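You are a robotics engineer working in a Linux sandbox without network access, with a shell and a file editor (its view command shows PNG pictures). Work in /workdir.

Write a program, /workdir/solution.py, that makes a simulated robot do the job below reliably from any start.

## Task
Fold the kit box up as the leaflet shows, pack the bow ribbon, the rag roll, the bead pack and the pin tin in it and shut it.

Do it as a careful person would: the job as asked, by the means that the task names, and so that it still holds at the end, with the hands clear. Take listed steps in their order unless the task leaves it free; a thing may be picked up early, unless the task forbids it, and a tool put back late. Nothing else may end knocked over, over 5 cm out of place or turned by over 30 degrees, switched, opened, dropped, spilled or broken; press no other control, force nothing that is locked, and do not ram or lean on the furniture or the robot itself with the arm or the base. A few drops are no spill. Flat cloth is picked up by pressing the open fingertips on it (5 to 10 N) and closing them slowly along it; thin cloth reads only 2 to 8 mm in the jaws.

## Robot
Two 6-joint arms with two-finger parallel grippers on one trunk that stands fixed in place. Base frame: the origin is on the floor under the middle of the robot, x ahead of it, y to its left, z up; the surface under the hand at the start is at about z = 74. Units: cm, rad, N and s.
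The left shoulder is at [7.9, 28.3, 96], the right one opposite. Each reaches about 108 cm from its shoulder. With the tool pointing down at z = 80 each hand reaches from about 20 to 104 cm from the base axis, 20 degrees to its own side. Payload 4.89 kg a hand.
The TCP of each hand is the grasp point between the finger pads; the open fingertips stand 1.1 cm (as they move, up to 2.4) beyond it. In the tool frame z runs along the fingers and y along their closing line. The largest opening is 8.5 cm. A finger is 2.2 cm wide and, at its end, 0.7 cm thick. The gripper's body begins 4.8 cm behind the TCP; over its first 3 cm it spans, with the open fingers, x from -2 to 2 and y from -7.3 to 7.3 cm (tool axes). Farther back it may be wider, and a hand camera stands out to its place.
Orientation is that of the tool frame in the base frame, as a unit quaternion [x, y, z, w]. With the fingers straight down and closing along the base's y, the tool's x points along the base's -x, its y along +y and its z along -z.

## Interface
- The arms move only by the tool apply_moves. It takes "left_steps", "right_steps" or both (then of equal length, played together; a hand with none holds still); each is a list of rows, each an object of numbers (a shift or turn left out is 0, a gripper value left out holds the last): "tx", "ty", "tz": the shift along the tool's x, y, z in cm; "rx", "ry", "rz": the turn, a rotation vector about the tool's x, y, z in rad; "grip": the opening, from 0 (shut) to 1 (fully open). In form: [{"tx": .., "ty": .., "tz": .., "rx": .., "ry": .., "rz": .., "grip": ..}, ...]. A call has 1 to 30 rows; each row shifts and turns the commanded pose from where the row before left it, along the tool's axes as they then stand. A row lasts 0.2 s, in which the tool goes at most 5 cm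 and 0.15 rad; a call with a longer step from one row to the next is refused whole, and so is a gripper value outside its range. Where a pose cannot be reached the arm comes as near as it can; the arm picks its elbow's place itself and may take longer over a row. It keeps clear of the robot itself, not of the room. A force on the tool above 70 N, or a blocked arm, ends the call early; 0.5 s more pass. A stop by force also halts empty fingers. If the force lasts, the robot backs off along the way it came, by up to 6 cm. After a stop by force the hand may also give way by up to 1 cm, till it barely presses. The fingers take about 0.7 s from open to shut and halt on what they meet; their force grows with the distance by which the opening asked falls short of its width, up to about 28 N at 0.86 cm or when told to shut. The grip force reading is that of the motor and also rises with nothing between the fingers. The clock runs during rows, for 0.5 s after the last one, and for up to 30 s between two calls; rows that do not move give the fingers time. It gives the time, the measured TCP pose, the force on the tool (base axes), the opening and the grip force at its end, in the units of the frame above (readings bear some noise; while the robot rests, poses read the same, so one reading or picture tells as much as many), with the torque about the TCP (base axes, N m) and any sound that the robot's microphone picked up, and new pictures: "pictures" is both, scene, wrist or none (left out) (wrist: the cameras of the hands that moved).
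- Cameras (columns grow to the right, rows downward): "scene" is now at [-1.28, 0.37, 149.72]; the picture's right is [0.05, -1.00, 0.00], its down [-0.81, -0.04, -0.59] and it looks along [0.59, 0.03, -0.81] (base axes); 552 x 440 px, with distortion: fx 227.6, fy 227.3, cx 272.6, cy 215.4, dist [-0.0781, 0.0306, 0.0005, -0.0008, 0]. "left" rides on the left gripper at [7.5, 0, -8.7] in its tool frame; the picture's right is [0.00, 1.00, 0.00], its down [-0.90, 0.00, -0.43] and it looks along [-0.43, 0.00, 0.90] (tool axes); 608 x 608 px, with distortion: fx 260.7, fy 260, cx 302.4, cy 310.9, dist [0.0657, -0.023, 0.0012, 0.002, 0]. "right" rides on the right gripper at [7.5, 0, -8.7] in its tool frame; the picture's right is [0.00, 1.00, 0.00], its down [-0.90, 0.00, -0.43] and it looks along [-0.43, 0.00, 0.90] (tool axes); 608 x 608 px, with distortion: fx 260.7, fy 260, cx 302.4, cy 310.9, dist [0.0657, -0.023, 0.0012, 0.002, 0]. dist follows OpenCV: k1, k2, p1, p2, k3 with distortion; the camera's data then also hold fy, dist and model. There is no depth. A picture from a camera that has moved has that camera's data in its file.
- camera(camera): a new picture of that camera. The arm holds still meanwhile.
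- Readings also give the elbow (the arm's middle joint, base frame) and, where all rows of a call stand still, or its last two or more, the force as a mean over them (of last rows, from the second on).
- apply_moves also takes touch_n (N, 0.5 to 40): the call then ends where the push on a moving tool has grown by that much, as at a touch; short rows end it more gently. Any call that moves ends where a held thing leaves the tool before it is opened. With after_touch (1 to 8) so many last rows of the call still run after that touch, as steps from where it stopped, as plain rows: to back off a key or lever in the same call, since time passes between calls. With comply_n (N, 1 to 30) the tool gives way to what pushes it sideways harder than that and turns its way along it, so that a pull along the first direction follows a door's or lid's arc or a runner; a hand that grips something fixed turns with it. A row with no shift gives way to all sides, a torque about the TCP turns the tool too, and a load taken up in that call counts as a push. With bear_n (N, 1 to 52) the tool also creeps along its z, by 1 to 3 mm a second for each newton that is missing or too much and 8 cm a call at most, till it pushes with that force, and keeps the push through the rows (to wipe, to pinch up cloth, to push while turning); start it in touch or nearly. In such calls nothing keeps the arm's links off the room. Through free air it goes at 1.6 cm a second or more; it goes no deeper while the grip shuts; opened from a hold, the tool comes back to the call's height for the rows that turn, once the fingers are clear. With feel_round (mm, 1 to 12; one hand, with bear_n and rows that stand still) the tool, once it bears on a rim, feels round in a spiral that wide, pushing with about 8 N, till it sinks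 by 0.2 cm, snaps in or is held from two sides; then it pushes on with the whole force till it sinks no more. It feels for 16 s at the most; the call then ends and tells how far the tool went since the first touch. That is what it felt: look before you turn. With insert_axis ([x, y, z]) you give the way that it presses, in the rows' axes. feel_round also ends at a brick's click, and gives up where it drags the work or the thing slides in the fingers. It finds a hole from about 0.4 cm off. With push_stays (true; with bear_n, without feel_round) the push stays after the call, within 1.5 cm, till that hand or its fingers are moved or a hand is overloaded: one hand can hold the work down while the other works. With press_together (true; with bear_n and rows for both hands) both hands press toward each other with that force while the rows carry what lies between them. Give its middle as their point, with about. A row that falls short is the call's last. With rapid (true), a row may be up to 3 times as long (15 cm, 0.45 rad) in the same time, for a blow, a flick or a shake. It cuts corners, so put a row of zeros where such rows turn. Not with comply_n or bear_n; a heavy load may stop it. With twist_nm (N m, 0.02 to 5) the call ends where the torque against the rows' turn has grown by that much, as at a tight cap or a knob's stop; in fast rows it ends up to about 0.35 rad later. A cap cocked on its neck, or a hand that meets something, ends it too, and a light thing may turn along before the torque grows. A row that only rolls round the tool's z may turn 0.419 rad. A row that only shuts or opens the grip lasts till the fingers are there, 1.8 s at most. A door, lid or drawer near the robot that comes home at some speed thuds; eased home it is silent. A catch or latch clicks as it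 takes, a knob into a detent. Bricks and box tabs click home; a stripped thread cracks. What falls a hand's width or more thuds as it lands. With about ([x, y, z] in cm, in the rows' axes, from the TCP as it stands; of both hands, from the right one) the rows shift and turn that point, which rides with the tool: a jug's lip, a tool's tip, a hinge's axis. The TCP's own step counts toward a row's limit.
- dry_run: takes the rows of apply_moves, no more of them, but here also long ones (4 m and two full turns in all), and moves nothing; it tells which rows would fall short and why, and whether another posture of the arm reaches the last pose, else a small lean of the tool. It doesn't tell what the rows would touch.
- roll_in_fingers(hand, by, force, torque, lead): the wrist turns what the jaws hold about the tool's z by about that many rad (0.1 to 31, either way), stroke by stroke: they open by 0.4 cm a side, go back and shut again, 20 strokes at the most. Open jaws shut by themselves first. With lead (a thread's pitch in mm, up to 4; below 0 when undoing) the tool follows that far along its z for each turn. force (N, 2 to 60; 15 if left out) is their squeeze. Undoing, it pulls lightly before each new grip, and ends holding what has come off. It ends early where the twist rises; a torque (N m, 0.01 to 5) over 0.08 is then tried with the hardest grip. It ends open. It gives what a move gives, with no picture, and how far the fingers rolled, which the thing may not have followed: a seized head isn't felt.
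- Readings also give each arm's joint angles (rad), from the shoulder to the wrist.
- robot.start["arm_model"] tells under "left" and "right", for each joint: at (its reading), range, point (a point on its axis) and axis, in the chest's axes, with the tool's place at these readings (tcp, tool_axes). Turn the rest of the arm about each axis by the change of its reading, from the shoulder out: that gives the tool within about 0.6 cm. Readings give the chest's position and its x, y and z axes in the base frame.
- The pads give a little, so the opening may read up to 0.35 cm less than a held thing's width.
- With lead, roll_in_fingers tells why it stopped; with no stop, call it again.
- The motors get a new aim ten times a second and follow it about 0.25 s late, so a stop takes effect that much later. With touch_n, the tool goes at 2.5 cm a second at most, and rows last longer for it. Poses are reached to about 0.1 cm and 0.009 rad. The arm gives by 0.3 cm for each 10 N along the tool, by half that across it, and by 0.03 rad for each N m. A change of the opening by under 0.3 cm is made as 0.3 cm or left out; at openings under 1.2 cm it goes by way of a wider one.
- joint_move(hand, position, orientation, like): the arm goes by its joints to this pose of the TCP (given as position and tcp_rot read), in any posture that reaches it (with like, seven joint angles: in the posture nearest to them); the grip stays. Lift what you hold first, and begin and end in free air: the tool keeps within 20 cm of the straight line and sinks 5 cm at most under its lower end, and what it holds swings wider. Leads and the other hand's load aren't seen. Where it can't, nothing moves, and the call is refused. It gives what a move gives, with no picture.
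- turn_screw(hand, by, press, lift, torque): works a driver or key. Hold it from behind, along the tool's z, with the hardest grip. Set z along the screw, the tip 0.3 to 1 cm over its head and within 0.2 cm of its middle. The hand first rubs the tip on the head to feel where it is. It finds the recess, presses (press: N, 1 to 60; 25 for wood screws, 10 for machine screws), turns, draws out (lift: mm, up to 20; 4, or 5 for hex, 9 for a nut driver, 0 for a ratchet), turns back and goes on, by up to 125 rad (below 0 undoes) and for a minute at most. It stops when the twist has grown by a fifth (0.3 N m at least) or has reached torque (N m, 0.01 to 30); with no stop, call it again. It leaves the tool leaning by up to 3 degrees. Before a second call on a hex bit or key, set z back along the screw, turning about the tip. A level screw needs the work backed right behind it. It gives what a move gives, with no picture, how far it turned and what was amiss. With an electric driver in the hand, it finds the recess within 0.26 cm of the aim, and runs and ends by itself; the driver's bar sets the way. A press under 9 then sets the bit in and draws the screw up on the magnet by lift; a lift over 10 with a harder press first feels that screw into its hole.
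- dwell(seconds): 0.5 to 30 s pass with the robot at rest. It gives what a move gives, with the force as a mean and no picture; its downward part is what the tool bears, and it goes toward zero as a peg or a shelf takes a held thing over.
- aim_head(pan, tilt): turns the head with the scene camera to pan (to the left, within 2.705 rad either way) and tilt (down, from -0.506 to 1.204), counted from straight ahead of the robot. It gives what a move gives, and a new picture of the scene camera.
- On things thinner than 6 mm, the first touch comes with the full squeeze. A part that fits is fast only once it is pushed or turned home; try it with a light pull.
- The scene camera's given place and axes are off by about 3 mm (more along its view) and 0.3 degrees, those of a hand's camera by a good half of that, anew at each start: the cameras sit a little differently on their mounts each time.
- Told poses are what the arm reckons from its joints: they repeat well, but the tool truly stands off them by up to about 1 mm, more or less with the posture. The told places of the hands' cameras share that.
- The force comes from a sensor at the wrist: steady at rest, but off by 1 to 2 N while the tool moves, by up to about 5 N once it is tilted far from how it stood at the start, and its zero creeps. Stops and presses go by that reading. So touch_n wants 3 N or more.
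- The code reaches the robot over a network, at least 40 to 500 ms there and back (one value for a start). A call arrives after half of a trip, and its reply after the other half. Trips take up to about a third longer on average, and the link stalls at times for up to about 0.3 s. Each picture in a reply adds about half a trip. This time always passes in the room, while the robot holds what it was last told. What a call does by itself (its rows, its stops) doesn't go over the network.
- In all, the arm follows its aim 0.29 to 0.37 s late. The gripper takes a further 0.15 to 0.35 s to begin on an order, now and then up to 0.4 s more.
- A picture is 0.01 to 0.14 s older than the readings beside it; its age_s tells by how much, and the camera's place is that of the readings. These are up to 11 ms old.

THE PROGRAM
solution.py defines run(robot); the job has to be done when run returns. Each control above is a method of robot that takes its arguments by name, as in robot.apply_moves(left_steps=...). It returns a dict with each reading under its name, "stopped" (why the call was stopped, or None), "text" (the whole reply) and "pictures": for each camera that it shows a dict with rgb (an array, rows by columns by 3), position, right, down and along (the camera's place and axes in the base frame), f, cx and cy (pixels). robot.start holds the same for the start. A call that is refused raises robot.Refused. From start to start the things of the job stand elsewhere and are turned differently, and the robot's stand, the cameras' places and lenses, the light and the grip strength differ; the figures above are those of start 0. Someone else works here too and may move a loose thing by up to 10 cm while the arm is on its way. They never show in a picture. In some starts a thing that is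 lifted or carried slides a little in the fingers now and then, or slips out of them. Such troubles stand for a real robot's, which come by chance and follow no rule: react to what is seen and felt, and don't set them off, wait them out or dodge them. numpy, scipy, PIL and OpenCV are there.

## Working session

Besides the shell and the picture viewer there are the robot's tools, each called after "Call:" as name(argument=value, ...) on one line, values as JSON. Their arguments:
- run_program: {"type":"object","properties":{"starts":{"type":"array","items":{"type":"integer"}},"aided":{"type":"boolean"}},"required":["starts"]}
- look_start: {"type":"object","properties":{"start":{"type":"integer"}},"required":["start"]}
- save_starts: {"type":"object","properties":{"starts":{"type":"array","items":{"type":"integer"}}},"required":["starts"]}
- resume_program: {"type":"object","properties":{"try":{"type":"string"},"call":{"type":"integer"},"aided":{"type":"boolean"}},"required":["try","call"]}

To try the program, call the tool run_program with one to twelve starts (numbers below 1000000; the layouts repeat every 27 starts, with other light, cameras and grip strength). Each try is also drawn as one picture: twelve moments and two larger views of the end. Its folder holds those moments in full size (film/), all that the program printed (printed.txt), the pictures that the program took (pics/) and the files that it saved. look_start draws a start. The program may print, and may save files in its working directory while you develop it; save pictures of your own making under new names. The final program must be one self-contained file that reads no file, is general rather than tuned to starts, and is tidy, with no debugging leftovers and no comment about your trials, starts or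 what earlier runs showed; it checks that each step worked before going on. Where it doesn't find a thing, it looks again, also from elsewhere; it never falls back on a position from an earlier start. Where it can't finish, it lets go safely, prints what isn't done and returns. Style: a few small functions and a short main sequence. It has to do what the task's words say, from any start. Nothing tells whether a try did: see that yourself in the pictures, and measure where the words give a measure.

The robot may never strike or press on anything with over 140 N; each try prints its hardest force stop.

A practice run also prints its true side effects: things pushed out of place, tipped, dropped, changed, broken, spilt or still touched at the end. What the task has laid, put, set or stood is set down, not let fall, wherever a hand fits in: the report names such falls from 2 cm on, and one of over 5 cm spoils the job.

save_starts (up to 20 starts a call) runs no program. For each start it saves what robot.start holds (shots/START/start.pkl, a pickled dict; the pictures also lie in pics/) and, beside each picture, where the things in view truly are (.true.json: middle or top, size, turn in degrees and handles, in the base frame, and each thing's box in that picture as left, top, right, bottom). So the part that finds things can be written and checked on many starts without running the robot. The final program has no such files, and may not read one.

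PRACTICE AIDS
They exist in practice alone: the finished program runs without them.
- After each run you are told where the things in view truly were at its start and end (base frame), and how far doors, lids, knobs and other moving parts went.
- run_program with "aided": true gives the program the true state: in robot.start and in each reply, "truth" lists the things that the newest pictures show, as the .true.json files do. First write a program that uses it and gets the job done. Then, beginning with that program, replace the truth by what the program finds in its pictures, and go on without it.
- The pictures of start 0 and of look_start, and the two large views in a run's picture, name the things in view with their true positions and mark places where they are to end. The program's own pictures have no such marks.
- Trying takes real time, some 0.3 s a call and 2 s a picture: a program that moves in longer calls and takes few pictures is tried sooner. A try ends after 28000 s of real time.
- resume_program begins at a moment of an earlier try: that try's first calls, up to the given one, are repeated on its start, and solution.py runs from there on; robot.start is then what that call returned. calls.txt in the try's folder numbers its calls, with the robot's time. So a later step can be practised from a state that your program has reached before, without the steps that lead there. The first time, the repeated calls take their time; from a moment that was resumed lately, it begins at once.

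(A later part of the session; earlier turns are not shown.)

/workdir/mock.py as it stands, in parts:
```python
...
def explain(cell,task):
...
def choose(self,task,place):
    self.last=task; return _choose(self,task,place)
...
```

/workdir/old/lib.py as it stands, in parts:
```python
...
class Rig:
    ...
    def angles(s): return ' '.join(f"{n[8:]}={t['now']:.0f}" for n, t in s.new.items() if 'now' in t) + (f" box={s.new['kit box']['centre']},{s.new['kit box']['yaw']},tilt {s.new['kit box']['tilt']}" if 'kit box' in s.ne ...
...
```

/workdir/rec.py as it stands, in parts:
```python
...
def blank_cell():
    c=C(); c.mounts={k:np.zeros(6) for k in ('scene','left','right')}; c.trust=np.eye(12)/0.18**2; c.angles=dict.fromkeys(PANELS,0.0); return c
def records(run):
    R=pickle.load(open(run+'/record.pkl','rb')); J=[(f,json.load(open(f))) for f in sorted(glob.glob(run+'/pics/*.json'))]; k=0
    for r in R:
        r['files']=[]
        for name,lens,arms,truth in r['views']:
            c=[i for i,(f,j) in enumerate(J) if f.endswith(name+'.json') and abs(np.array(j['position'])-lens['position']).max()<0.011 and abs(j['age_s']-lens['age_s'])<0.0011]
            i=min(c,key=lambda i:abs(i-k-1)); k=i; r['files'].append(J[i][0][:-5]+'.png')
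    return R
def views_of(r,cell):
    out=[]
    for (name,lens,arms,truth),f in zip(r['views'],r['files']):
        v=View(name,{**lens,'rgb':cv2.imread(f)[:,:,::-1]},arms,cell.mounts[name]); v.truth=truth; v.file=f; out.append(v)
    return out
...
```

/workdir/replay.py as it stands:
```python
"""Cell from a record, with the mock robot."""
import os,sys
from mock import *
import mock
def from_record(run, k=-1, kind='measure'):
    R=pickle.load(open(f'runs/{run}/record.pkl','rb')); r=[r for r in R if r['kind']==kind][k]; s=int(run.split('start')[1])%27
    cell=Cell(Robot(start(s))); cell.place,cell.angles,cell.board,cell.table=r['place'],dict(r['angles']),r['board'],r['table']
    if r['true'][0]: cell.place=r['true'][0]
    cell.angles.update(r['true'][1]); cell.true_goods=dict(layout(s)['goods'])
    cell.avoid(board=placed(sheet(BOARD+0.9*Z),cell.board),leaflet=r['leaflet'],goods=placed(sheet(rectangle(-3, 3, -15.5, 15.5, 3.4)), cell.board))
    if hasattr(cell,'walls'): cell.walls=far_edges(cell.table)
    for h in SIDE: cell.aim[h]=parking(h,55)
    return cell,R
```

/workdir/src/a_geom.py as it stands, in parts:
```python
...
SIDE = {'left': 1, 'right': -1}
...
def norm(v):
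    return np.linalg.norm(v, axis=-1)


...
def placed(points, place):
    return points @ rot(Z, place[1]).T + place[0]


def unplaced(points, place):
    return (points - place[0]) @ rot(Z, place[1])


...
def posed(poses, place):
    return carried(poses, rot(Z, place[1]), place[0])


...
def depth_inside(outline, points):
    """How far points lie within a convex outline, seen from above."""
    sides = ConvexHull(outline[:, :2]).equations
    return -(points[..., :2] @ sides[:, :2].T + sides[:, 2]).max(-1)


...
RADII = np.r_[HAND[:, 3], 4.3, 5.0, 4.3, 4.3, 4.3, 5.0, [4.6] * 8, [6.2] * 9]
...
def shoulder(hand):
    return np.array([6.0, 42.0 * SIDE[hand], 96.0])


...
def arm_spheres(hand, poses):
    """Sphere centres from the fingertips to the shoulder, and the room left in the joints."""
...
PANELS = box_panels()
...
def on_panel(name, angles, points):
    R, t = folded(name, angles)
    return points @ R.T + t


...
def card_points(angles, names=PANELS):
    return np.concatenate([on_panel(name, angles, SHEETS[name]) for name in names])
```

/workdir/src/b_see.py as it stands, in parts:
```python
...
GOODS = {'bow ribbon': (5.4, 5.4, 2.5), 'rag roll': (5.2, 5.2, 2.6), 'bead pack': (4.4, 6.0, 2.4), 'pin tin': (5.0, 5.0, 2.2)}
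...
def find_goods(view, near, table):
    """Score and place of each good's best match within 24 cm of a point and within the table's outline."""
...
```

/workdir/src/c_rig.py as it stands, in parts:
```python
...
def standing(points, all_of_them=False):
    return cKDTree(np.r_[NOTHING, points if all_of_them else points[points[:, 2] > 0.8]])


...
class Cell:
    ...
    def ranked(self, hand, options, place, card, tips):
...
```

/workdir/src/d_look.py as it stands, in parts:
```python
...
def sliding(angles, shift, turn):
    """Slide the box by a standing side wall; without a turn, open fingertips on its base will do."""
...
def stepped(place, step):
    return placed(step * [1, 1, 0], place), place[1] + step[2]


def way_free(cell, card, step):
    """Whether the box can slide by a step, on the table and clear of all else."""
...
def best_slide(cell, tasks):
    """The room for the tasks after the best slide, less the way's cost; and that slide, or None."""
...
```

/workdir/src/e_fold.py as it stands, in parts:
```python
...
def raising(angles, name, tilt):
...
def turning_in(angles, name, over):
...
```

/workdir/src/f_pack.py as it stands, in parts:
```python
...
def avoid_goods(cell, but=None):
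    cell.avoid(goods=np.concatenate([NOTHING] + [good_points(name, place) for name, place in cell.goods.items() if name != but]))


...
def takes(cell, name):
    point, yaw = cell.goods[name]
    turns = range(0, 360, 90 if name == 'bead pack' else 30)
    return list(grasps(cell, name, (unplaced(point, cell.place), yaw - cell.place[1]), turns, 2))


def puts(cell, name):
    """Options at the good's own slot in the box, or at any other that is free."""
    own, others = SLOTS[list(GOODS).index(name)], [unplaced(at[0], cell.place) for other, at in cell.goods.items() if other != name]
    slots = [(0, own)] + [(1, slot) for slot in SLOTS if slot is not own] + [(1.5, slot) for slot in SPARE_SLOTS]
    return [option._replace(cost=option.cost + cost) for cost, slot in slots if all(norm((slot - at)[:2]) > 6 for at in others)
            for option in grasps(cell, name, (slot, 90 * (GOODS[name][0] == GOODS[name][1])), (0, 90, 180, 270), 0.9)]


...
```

View /workdir/runs/084_start52/film.png

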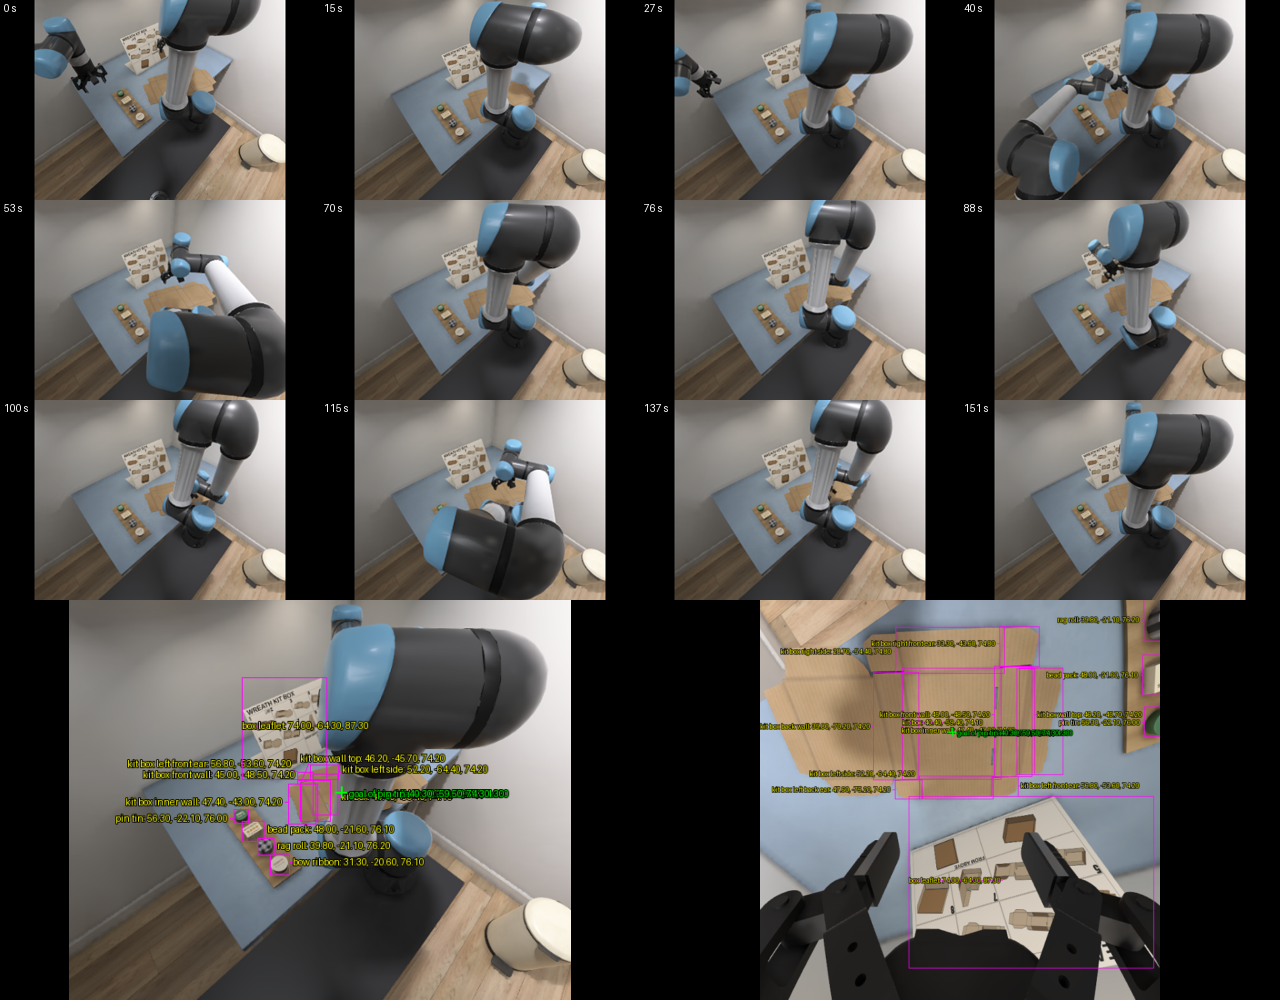

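```bash
cd /workdir && cat > top.py <<'EOF'
import cv2,numpy as np
def top(M,cell,path='m1.png',extra=(),size=600):
    im=np.full((size,size,3),255,np.uint8); k=size/200
    def px(p): p=np.atleast_2d(p); return np.int32(np.c_[(70-p[:,1])*k,(170-p[:,0])*k])
    cv2.polylines(im,[px(cell.table)],True,(200,120,0),1)
    for p in px(cell.fixtures.data): cv2.circle(im,tuple(p),1,(90,90,90),-1)
    for n in M.PANELS: cv2.polylines(im,[px(M.placed(M.on_panel(n,cell.angles,M.PANELS[n].outline),cell.place))],True,(0,100,200),1)
    for h in M.SIDE: cv2.circle(im,tuple(px(M.shoulder(h))[0]),6,(0,0,255),-1)
    for sp in extra:
        for p,r in zip(px(sp),M.RADII): cv2.circle(im,tuple(p),int(r*k),(0,160,0),1)
    if path: cv2.imwrite(path,im)
    return im
EOF
cat > t22.py <<'EOF'
from replay import *
from top import top
ims=[]
for run,mk in (('084_start46',lambda c:turning_in(c.angles,'left back ear',157)),('084_start49',lambda c:raising(c.angles,'right side',149))):
    cell,R=from_record(run); print(run,cell.place,{k:round(v) for k,v in cell.angles.items() if abs(v)>2})
    task=mk(cell); c=cell.choose(task,cell.place); print(c.room,c.hand); explain(cell,task)
    t=time.time(); print(best_slide(cell,[task]),time.time()-t); ims.append(top(mock,cell,None))
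    card=card_points(cell.angles)[::3]; n=[0,0,0,0]; good=[]
    for step in itertools.product(range(-24,25,4),range(-24,25,4),range(-48,49,12) if '46' in run else [0]):
        step=np.array(step,float); n[0]+=1
        if way_free(cell,card,step):
            n[1]+=1; r=cell.choose(task,stepped(cell.place,step)).room
            if r>0.3: n[2]+=1; q=cell.choose(sliding(cell.angles, step * [1, 1, 0], step[2]), cell.place).room; good.append((round(r,1),round(q,1),*step))
    print(n,np.array(sorted(good,key=lambda g:-g[1])[:8]))
import cv2; cv2.imwrite('m1.png',np.hstack(ims))
EOF
python3 t22.py | cut -c1-220; tail -12 runs/084_start46/log.txt | cut -c1-150
```

```text
084_start46 (array([ 87.6, -26.7,  74. ]), np.float64(-120.7396837525069)) {'left side': 86, 'left front ear': 93, 'left back ear': -12, 'right side': 86, 'right front ear': 95, 'right back ear': -13}
-9 None
    left job room [-19.9 -21.2 -21.1 -21.4 -22.1 -23.1 -24.1 -24.7 -23.6] joints [-19.9 -21.2 -21.1 -21.4 -22.1 -23.1 -24.1 -24.7 -23.6] things [5.2 2.9 2.2 1.9 2.1 2.6 3.5 4.2 5.1] [26 26 26 26 26 26 26 26 26]
    right pin room [14.7 11.7] joints [14.7 14.7] things [12.7  9.8] [43 13]
    right job room [ -4.2  -4.7  -5.3  -6.1  -7.2  -8.1  -8.5  -8.4 -10.5] joints [ -4.2  -4.7  -5.3  -6.1  -7.2  -8.1  -8.5  -8.4 -10.5] things [11.2 10.5 10.6 10.7 10.8 10.9 10.9 10.9 11.5] [41 41 41 41 41 41 41 41 41]
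    left pin room [8.9 8.9] joints [8.9 8.9] things [12.7  8.2] [43 26]
(-8.7, None) 22.29478430747986
[1521, 250, 0, 0] []
084_start49 (array([73.8, -3.6, 74. ]), np.float64(-173.9288138217025)) {}
-0.4684633373386511 left
    left job room [11.   5.2  8.2  5.1  1.6] joints [11.  11.   8.2 10.7  1.6] things [10.4  5.2  8.4  5.1  4.6] [ 4  4  4  4 20]
    right job room [10.  10.   9.5  9.9 -0.4] joints [10.  10.   9.5  9.9 -0.4] things [12.7 12.  12.7 12.  11.1] [43  0 43  0 41]
(np.float64(-0.1684633373386511), None) 0.7348072528839111
[169, 6, 0, 0] []
[454] fold_up right room 0.6 cost 1.9
[474]        rs=22 moved -0.6 -0.0 -0.0 s 0.76 
[491] fold_up left room 0.4 cost 1.9
[551]        rs=87 rfe=-13 rbe=-13 moved -0.1 0.2 -0.1 s 0.75 
[551] slide [ 2.  6. 12.]
[597]         moved -0.1 -0.2 0.6 s 0.76 
[597]    short by [ 0.1 -0.2] -1
[621] fold_ear right room 1.1 cost 1.0
[672]        lfe=92 moved 0.2 0.2 -0.7 s 0.74 
[683] fold_ear right room 2.5 cost 0.0
[735]        rfe=95 moved -0.9 -0.1 2.8 s 0.73 
[735] END ls=85 lfe=92 lbe=-12 rs=86 rfe=95 rbe=-13 cpu 52
```

View /workdir/m1.png

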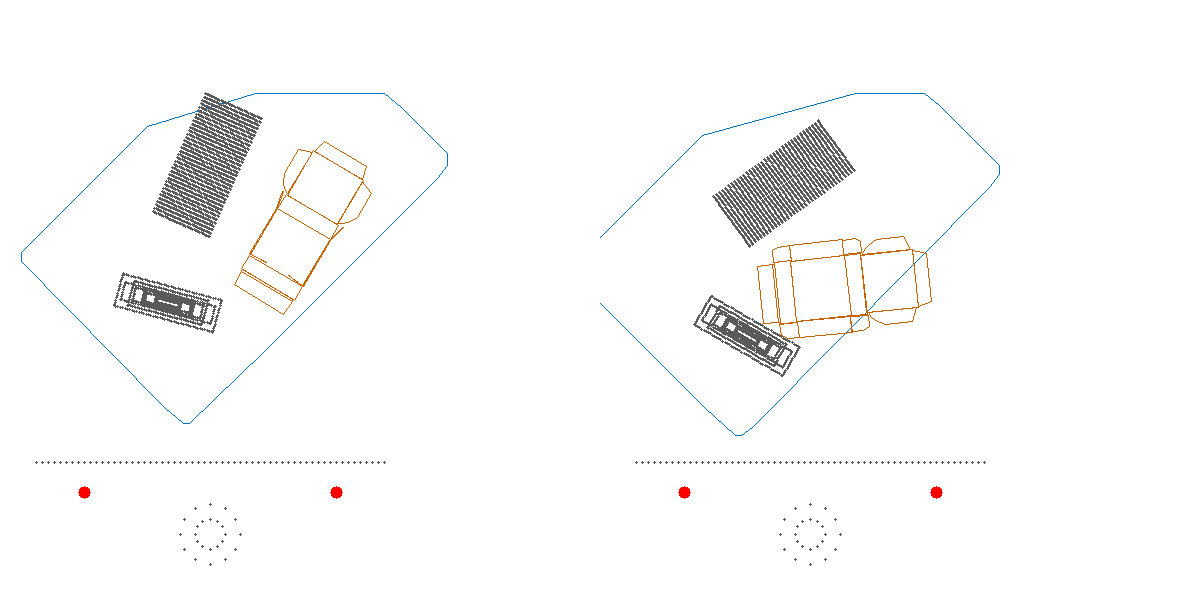

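```bash
cd /workdir && cat > t22.py <<'EOF'
from replay import *
from top import top
cell,R=from_record('084_start46'); task=turning_in(cell.angles,'left back ear',157); task.resting=np.array([(0,-5,0),(6,0,0),(-6,0,0),(0,15,0.)])
card=card_points(cell.angles)[::3]; good=[]; t=time.time(); n=0
for step in itertools.product(range(-28,29,2),range(-28,29,2),range(-96,97,12)):
    step=np.array(step,float); p=stepped(cell.place,step)
    if depth_inside(cell.table,placed(task.resting,p)).min()<0 or cell.fixtures.query(placed(card,p),distance_upper_bound=3)[0].min()<1.5: continue
    n+=1; r=cell.choose(task,p).room
    if r>0.3: good.append((round(r,1),depth_inside(cell.table,placed(PANELS['base'].outline,p)).min(),*step,way_free(cell,card,step),cell.choose(sliding(cell.angles, step * [1, 1, 0], step[2]), cell.place).room))
print(n,len(good),time.time()-t); print(np.array(sorted(good,key=lambda g:norm(np.array(g[2:5])*[1,1,0.3])))[:25])
EOF
python3 t22.py | cut -c1-220
```

```text
2753 311 72.56656193733215
[[  0.8  -2.6   6.   -8.   12.    0.    2.5]
 [  0.5  -4.1   8.   -6.   12.    0.    2.5]
 [  0.8  -3.5   8.   -8.    0.    0.    2.5]
 [  0.6  -1.2   4.  -10.   12.    0.    2.5]
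 [  0.7  -2.1   6.  -10.    0.    0.    2.5]
 [  0.7  -4.9  10.   -6.    0.    0.    2.5]
 [  1.5  -0.1   4.   -4.   36.    0.    2.5]
 [  1.5  -3.1   6.  -10.   12.    0.    2.5]
 [  0.5  -5.   10.    0.   24.    0.    2.5]
 [  0.6  -5.5  10.   -2.   24.    0.    2.5]
 [  1.7  -1.5   6.   -2.   36.    0.    2.5]
 [  0.6  -0.6   4.  -12.    0.    0.    2.5]
 [  2.2  -4.    8.  -10.    0.    0.    2.5]
 [  1.8  -5.4  10.   -8.    0.    0.    2.5]
 [  2.5  -0.6   4.   -6.   36.    0.    2.5]
 [  2.5  -2.    6.   -4.   36.    0.    2.5]
 [  1.8  -1.7   4.  -12.   12.    0.    2.5]
 [  0.9  -2.4   8.  -10.  -12.    0.    2.5]
 [  1.2  -5.1   8.  -10.   12.    0.    2.5]
 [  0.6  -3.8  10.   -8.  -12.    0.    2.5]
 [  0.6  -6.5  10.   -8.   12.    0.    2.5]
 [  2.   -2.5   6.  -12.    0.    0.    2.5]
 [  1.7  -3.    8.    0.   36.    0.    2.5]
 [  2.5  -3.5   8.   -2.   36.    0.    2.5]
 [  0.3  -2.5   8.    2.   36.    0.    2.5]]
```

```bash
cd /workdir && cat > t22.py <<'EOF'
from replay import *
from top import top
cell,R=from_record('084_start30'); cell.goods=R[-1]['goods']; avoid_goods(cell,but='pin tin')
print({n:unplaced(p[0],cell.place) for n,p in cell.goods.items()},cell.place)
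T,P=takes(cell,'pin tin'),puts(cell,'pin tin'); print(len(T),len(P),{tuple(np.round(p.poses[1][0][:2])) for p in P if p.data[0]==0})
card=standing(card_points(cell.angles))
for h in SIDE:
    print(h,'take',[(r.option.data[0],round(r.room,1)) for r in cell.ranked(h,T,cell.place,card,())][:10])
    print(h,'put',[(r.option.data[0],round(r.room,1),r.option.poses[1][0]) for r in cell.ranked(h,P,cell.place,card,())][:10])
    for o in P[:20]:
        Q=posed(o.poses,cell.place); sp,j=arm_spheres(h,Q); sizes=RADII.copy(); sizes[:4]-=1
        th=cell.fixtures.query(sp)[0]-sizes; w=card.query(unplaced(sp,cell.place))[0]-sizes
        if h=='left': print(o.poses[1][0],o.data,'j',j,'th',th.min(),th.min(0).argmin(),'w %.1f'%w.min(),w.min(0).argmin())
top(mock,cell)
EOF
python3 t22.py | cut -c1-260
```

```text
{'pin tin': array([-19.4, -19.2,   0.9]), 'bow ribbon': array([4. , 2.2, 0.3]), 'rag roll': array([-3.2,  2.5,  0.3]), 'bead pack': array([-3.7, -3.8,  0.3])} (array([ 69.7, -12.2,  74. ]), np.float64(-130.8151573888433))
60 10 {(np.float64(5.0), np.float64(-4.0))}
left take [(0, np.float64(2.1)), (20, np.float64(2.4)), (-20, np.float64(2.4)), (0, np.float64(1.8)), (0, np.float64(1.8)), (0, np.float64(1.8)), (0, np.float64(1.8)), (0, np.float64(1.7)), (0, np.float64(1.7)), (0, np.float64(1.7))]
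left put [(20, np.float64(-0.9), array([ 5. , -4.2,  1.1])), (20, np.float64(-1.0), array([ 5. , -3.4,  1.1])), (-20, np.float64(-1.0), array([ 5. , -3.4,  1.1]))]
[ 5.  -3.8  0.7] (0, 5.0) j [-1. -1.] th 2.344754551279511 5 w -0.3 4
[ 5.  -3.4  1.1] (20, 5.0) j [-0.8 -0.8] th 2.4409294817788187 5 w -0.3 4
[ 5.  -4.2  1.1] (-20, 5.0) j [-1.3 -1.3] th 2.4171081366408242 5 w -0.3 4
[ 5.  -3.1  1.5] (35, 5.0) j [-1. -1.] th 2.2810770567912853 5 w -0.4 4
[ 5.  -4.5  1.5] (-35, 5.0) j [-5.3 -4.4] th 2.0579856472586315 5 w -0.4 13
[ 5.  -3.8  0.7] (0, 5.0) j [11.  11.9] th 2.344754551279512 4 w -0.3 5
[ 5.  -4.2  1.1] (20, 5.0) j [1.5 2.6] th 2.4171081366408242 4 w -0.3 5
[ 5.  -3.4  1.1] (-20, 5.0) j [17.1 17.1] th 2.4409294817788125 4 w -0.3 5
[ 5.  -4.5  1.5] (35, 5.0) j [-5.3 -4.4] th 2.0579856472586315 4 w -0.3 5
[ 5.  -3.1  1.5] (-35, 5.0) j [16.4 16.4] th 2.2810770567912853 4 w -0.4 5
right take [(0, np.float64(2.1)), (0, np.float64(2.1)), (-20, np.float64(2.4)), (20, np.float64(2.4)), (0, np.float64(1.8)), (0, np.float64(1.8)), (0, np.float64(1.8)), (0, np.float64(1.8)), (0, np.float64(1.7)), (0, np.float64(1.7))]
right put [(-20, np.float64(-0.9), array([ 5. , -4.2,  1.1])), (20, np.float64(-0.9), array([ 5. , -4.2,  1.1])), (20, np.float64(-1.0), array([ 5. , -3.4,  1.1])), (-20, np.float64(-1.0), array([ 5. , -3.4,  1.1])), (35, np.float64(-0.9), array([ 5. , -4.5,  
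```

```bash
cd /workdir && cat > t23.py <<'EOF'
from rec import *
for run in ('runs/084_start43','runs/084_start47','runs/084_start36','runs/084_start30','runs/084_start45'):
    R=records(run); c=blank_cell(); T={}
    for r in R:
        if r['kind']!='goods': continue
        c.mounts=r['mounts']; v=views_of(r,c)[0]; T.update(v.truth); out=[]
        for n,(s,(p,yaw)) in find_goods(v,r['near'],r['table']).items():
            d={m:norm((np.array(T[m]['centre'])-p)[:2]) for m in GOODS if m in T}; m=min(d,key=d.get)
            if s>0.45 and (m!=n or d[m]>1 or s<0.68): out.append('%s %.2f at %s %.1f'%(n[:3],s,m[:3],d[m]))
        if out: print(run[-2:],v.file[-13:-4],'%.0f'%r['time'],'; '.join(out))
EOF
python3 t23.py
```

```text
43 /488_left 1538 pin 0.80 at pin 1.1
43 492_right 1554 rag 0.56 at bow 1.2
43 503_right 1590 rag 0.64 at rag 0.7
43 505_right 1596 bow 0.49 at bea 0.8; pin 0.67 at pin 0.2
43 512_right 1618 bea 0.45 at bow 0.7
43 514_right 1625 bow 0.53 at bea 1.3
43 520_right 1644 rag 0.51 at bea 1.5
47 461_right 1408 rag 0.63 at bow 0.7; bea 0.48 at bow 0.2
47 467_right 1426 rag 0.51 at bow 1.2; bea 0.46 at bow 0.7
47 473_right 1441 bow 0.48 at bea 0.5
47 482_right 1470 bea 0.47 at bow 0.7
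47 484_right 1476 bow 0.46 at bea 1.6
47 491_right 1496 rag 0.52 at bea 1.7
36 482_right 1448 rag 0.49 at rag 0.2; bea 0.47 at bow 0.4
36 489_right 1471 bea 0.46 at bow 0.3
36 491_right 1478 bow 0.47 at bea 0.6
36 498_right 1499 bea 0.51 at bow 1.1
36 500_right 1504 bow 0.51 at bea 0.4
36 516_right 1552 bow 0.49 at bea 0.1
30 /536_left 1568 bea 0.49 at bow 1.4
30 /543_left 1587 rag 0.50 at bow 1.3
30 /545_left 1592 bow 0.46 at bea 1.1
30 /551_left 1611 bea 0.48 at bow 0.4
30 /553_left 1616 bow 0.49 at bea 1.3
30 /558_left 1628 rag 0.47 at bea 1.6
30 /560_left 1636 bow 0.50 at bea 0.4
30 /568_left 1657 bow 0.50 at bea 0.4; rag 0.67 at rag 0.4
45 457_right 1316 rag 0.48 at bow 1.1; bea 0.54 at bow 0.9
45 464_right 1335 bea 0.47 at bow 0.4
45 473_right 1362 bea 0.47 at bow 0.3
45 475_right 1368 bow 0.48 at bea 0.4; rag 0.50 at bea 1.6
45 482_right 1386 rag 0.49 at bea 1.7
45 490_right 1411 bow 0.61 at bow 0.3
```

```bash
cd /workdir && wc -l src/* && cat mk.sh && cat src/a_geom.py
```

```text
  283 src/a_geom.py
  183 src/b_see.py
  188 src/c_rig.py
  159 src/d_fit.py
  157 src/d_look.py
   53 src/dev.py
  396 src/e_fold.py
  137 src/f_pack.py
   32 src/g_main.py
  104 src/z_dev.py
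 1692 total
cd /workdir && (cat src/[a-g]_*.py; echo "MODE = '${1:-real}'"; cat src/z_dev.py; cat exp.py) > solution.py && python3 -c "import solution" ; rm -rf __pycache__
"""Fold the kit box, pack the four goods and shut the lid.

Card springs back, so each panel is bent past its place.  After every move the box is measured
again, by fitting a hinged model of it to the edges in the hands' pictures.  Units: cm, degrees, N.
"""
import itertools
import re
from collections import namedtuple

import cv2
import numpy as np
from scipy import ndimage
from scipy.linalg import block_diag
from scipy.spatial import ConvexHull, cKDTree
from scipy.spatial.distance import cdist
from scipy.spatial.transform import Rotation

X, Y, Z = np.eye(3)
TABLE = 74.0
NOTHING = np.zeros((1, 3)) - 99
SIDE = {'left': 1, 'right': -1}
OTHER = {'left': 'right', 'right': 'left'}


class Failed(Exception):
    """A step cannot be done."""


# ---------------------------------------------------------------- geometry
# A place is (origin, yaw).  A pose is (point between the fingertips, tool axes, opening).

def sin(a):
    return np.sin(np.radians(a))


def cos(a):
    return np.cos(np.radians(a))


def norm(v):
    return np.linalg.norm(v, axis=-1)


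def unit(v):
    return v / np.maximum(norm(v), 1e-9)[..., None]


def rot(axis, angle):
    x, y, z = axis
    k = np.array([[0, -z, y], [z, 0, -x], [-y, x, 0]])
    return np.eye(3) + sin(angle) * k + (1 - cos(angle)) * k @ k


def heading(angle):
    return cos(angle) * X + sin(angle) * Y


def placed(points, place):
    return points @ rot(Z, place[1]).T + place[0]


def unplaced(points, place):
    return (points - place[0]) @ rot(Z, place[1])


def inverse(place):
    return unplaced(np.zeros(3), place), -place[1]


def carried(poses, R, t):
    return [(R @ tip + t, R @ axes, gap) for tip, axes, gap in poses]


def posed(poses, place):
    return carried(poses, rot(Z, place[1]), place[0])


def upright(x):
    """Tool axes with the fingers down and the camera toward x."""
    return np.column_stack([x, (x[1], -x[0], 0), -Z])


def tip_length(gap):
    """How far the fingertips stand beyond the TCP."""
    return 0.96 * np.sqrt(5.715 ** 2 - (gap / 2 - 0.49) ** 2) - 3.042


def shifted(pose, by):
    return pose[0] + by, pose[1], pose[2]


def raised(pose, by):
    return shifted(pose, by * Z)


def backed(pose, by):
    return shifted(pose, -by * pose[1][:, 2])


def gaping(pose, gap):
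    return pose[0], pose[1], gap


def turned(pose, point, axis, angle):
    R = rot(axis, angle)
    return point + R @ (pose[0] - point), R @ pose[1], pose[2]


def stack(poses):
    return tuple(np.array(part, float) for part in zip(*poses))


def between(keys, n):
    """n even steps from each key to the next, without the first key."""
    keys = np.array(keys, float)
    return [state for a, b in zip(keys, keys[1:]) for state in np.linspace(a, b, n + 1)[1:]]


def rectangle(x0, x1, y0, y1, z=0.0):
    return np.array([[x0, y0, z], [x1, y0, z], [x1, y1, z], [x0, y1, z]], float)


def trace(outline, step):
    """Points along a closed outline, with its direction at each."""
    points, ways = [], []
    for a, b in zip(outline, np.roll(outline, -1, 0)):
        n = max(1, round(norm(b - a) / step))
        points += [a + (b - a) * (i + 0.5) / n for i in range(n)]
        ways += [unit(b - a)] * n
    return np.array(points), np.array(ways)


def sheet(outline, step=0.8):
    """Points all over a convex outline."""
    middle, rim = outline.mean(0), np.r_[outline, trace(outline, step)[0]]
    return np.concatenate([middle + k * (rim - middle) for k in (1, 0.75, 0.5, 0.25)])


def depth_inside(outline, points):
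    """How far points lie within a convex outline, seen from above."""
    sides = ConvexHull(outline[:, :2]).equations
    return -(points[..., :2] @ sides[:, :2].T + sides[:, 2]).max(-1)


# ---------------------------------------------------------------- the arms

# Spheres of the hand: x, y, z in the tool's axes, radius, and how y follows the opening.
FINGER = [(0, 0.3, 1.3, 0.8, 0.5), (0, 0.5, -0.3, 1.0, 0.5), (0, 1.3, -2.6, 1.5, 0.47),
          (0, 3.2, -4.6, 1.6, 0.33), (0, 5.0, -6.5, 1.6, 0.14), (0, 2.2, -9.0, 2.5, 0.25)]
HAND = np.array([(x, s * y, z, r, s * k) for x, y, z, r, k in FINGER for s in (1, -1)]
                + [(0, 0, -6.8, 2.4, 0), (8.5, 0, -10.2, 2.2, 0), (5.3, 0, -11.7, 1.4, 0), (-3.8, 0, -10.4, 2.4, 0)]
                + [(0, 0, z, 4.1, 0) for z in (-13, -16.5, -20, -24, -28)])
RADII = np.r_[HAND[:, 3], 4.3, 5.0, 4.3, 4.3, 4.3, 5.0, [4.6] * 8, [6.2] * 9]
TIPS, WRIST, UPPER_ARM = slice(0, 4), slice(0, 23), slice(38, None)
STAND = np.array([(16, y, z) for y in range(-58, 59, 2) for z in (72, 76, 80)]
                 + [(-8, 0, z) + r * heading(a) for a in range(0, 360, 30)
                    for z, r in [(z, 5) for z in range(84, 140, 4)] + [(142, 10), (148, 10)]], float)


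def shoulder(hand):
    return np.array([6.0, 42.0 * SIDE[hand], 96.0])


def wrist_axes(hand, tip, z, gap):
    """Wrist centre, normal of the arm's plane and axis of the fifth joint."""
    w = tip - (24.2 + tip_length(gap))[:, None] * z
    v = w - shoulder(hand)
    a = np.arctan2(v[:, 1], v[:, 0]) + np.arcsin(np.clip(13.4 * SIDE[hand] / norm(v[:, :2]), -1, 1))
    n = np.column_stack([-np.sin(a), np.cos(a), 0 * a])
    return w, n, unit(np.cross(z, n))


def wrist_roll(hand, tip, R, gap):
    e = wrist_axes(hand, tip, R[:, :, 2], gap)[2]
    return np.arctan2((e * R[:, :, 1]).sum(1), -(e * R[:, :, 0]).sum(1))


def arm_spheres(hand, poses):
    """Sphere centres from the fingertips to the shoulder, and the room left in the joints."""
    tip, R, gap = stack(poses)
    z, home = R[:, :, 2], shoulder(hand)
    local = np.repeat(HAND[None, :, :3], len(tip), 0)
    local[:, :, 1] += gap[:, None] * HAND[:, 4]
    local[:, :, 2] -= np.where(HAND[:, 2] > -5, 2.4, tip_length(gap)[:, None])
    w, n, e = wrist_axes(hand, tip, z, gap)
    inward = -SIDE[hand] * n
    wrist = w - 10 * e - 12.7 * inward
    v = wrist - 0.7 * inward - home
    far = norm(v)
    along = np.clip((far ** 2 + 42.5 ** 2 - 39.2 ** 2) / (2 * far), -42.5, 42.5)
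    elbow = home + unit(v) * along[:, None] + np.cross(unit(v), n) * np.sqrt(42.5 ** 2 - along ** 2)[:, None]
    links = [w - 6.5 * e, w - 13 * e] + [wrist + k * inward for k in (10, 5.5, 1, -3)]
    links += [wrist + (elbow - wrist) * t for t in np.linspace(0.12, 0.88, 8)]
    links += [elbow, elbow + 7 * inward] + [elbow + (home - elbow) * t + 13.8 * inward for t in np.linspace(0, 1, 6)]
    centres = np.concatenate([tip[:, None] + local @ R.transpose(0, 2, 1), np.stack(links + [home + 0 * w], 1)], 1)
    own = norm(centres[:, WRIST, None] - centres[:, None, UPPER_ARM]) - RADII[WRIST, None] - RADII[UPPER_ARM]
    return centres, np.min([81.0 - far, far - 17, norm((w - home)[:, :2]) - 20, own.min((1, 2)) - 1,
                            20 * (2.98 - np.abs(wrist_roll(hand, tip, R, gap))), 20 * (0.9 - np.abs((z * n).sum(1)))], 0)


def apart(a, b):
    """For each pose of one arm, its least distance from all poses of the other."""
    gaps = cdist(a.reshape(-1, 3), b.reshape(-1, 3)) - np.tile(RADII, len(a))[:, None] - np.tile(RADII, len(b))
    return gaps.reshape(len(a), -1).min(1)


def blend(hand, a, b):
    """Poses after a up to b, swinging round the shoulder and rolling the wrist the way that its joint allows."""
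    tip, R, gap = stack([a, b])
    roll, v = wrist_roll(hand, tip, R, gap), tip - shoulder(hand)
    swing = np.degrees(np.arctan2(v[:, 1], v[:, 0]))
    ends = [np.r_[s, f, p @ rot(Z, s), axes[:, 2] @ rot(Z, s)] for s, f, p, axes in zip(swing, roll, v, R)]
    turn = abs(roll[1] - roll[0]) + np.radians(abs(swing[1] - swing[0])) + norm(R[1, :, 2] - R[0, :, 2])
    states = np.array(between(ends, 1 + int(max(norm(tip[1] - tip[0]) / 3, turn / 0.12))))
    tips, z = (np.array([rot(Z, s[0]) @ s[k:k + 3] for s in states]) for k in (2, 5))
    tips, z, gaps = tips + shoulder(hand), unit(z), np.full(len(z), gap[1])
    back = -wrist_axes(hand, tips, z, gaps)[2]
    x = np.cos(states[:, 1:2]) * back + np.sin(states[:, 1:2]) * np.cross(z, back)
    return list(zip(tips, np.stack([x, np.cross(z, x), z], 2), gaps))[:-1] + [b]


# ---------------------------------------------------------------- the box
# Box frame: z up from the table, y toward the lid, the origin under the middle of the base.

Panel = namedtuple('Panel', 'parent crease way outline')


def box_panels():
    """Each panel of the flat blank, with a point on its crease and the way that leads from it."""
    def strip(half, y0, y1):
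        return [(-half, y0), (-half, y1), (half, y1), (half, y0)]
    panels = {'base': (None, (0, 0), Y, strip(10.15, -9.16, 9.16)),
              'front': ('base', (0, -9.16), -Y, strip(10.3, -9.16, -14.46)),
              'top': ('front', (0, -14.46), -Y, strip(9.85, -14.46, -15.14)),
              'inner': ('top', (0, -15.14), -Y, [(-9.85, -15.14), (-9.6, -20.3), (9.6, -20.3), (9.85, -15.14)]),
              'back': ('base', (0, 9.16), Y, strip(10.15, 9.16, 14.45)),
              'lid': ('back', (0, 14.45), Y, strip(9.7, 14.45, 31.75)),
              'flap': ('lid', (0, 31.75), Y, [(-9.3, 31.75), (-8.05, 36.25), (8.05, 36.25), (9.3, 31.75)])}
    wing = [(9.7, 14.9), (11.45, 15.85), (12.9, 17.55), (14.2, 20.1), (14.2, 29.35), (9.7, 31.15)]
    ear = [(10.45, 8.82), (10.45, 14.8), (14.3, 14.8), (15.3, 12.85), (15.3, 8.82)]
    side = [(10.15, -8.82), (15.5, -8.82), (15.5, 8.82), (10.15, 8.82)]
    for name, s in (('left', -1), ('right', 1)):
        panels[name + ' side'] = ('base', (10.15 * s, 0), s * X, np.multiply(side, (s, 1)))
        panels[name + ' wing'] = ('lid', (9.7 * s, 24.5), s * X, np.multiply(wing, (s, 1)))
        for end, t in (('front', -1), ('back', 1)):
            panels[f'{name} {end} ear'] = (name + ' side', (12.9 * s, 8.82 * t), t * Y, np.multiply(ear, (s, t)))
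    return {name: Panel(parent, np.r_[crease, 0.15], way, np.c_[outline, np.full(len(outline), 0.15)])
            for name, (parent, crease, way, outline) in panels.items()}


PANELS = box_panels()
SHEETS = {name: sheet(panel.outline) for name, panel in PANELS.items()}
SIDES, WINGS = ('left side', 'right side'), ('left wing', 'right wing')
EARS = ('left front ear', 'right front ear', 'left back ear', 'right back ear')
ROLL, LID = ('front', 'top', 'inner'), ('back', 'lid', 'flap') + WINGS


def family(name):
    """A panel and all that hang on it."""
    return [name] + [n for child, panel in PANELS.items() if panel.parent == name for n in family(child)]


def folded(name, angles):
    """Turn and shift that take a panel from the flat blank to its place in the box frame."""
    parent, crease, way, _ = PANELS[name]
    if parent is None:
        return np.eye(3), np.zeros(3)
    R, t = folded(parent, angles)
    turn = rot((way[1], -way[0], 0), angles[name])
    return R @ turn, R @ (crease - turn @ crease) + t


def on_panel(name, angles, points):
    R, t = folded(name, angles)
    return points @ R.T + t


def locked(angles):
    return abs(angles['front'] - 90) < 5 and sum(angles[name] for name in ROLL) > 260


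def card_points(angles, names=PANELS):
    return np.concatenate([on_panel(name, angles, SHEETS[name]) for name in names])
```

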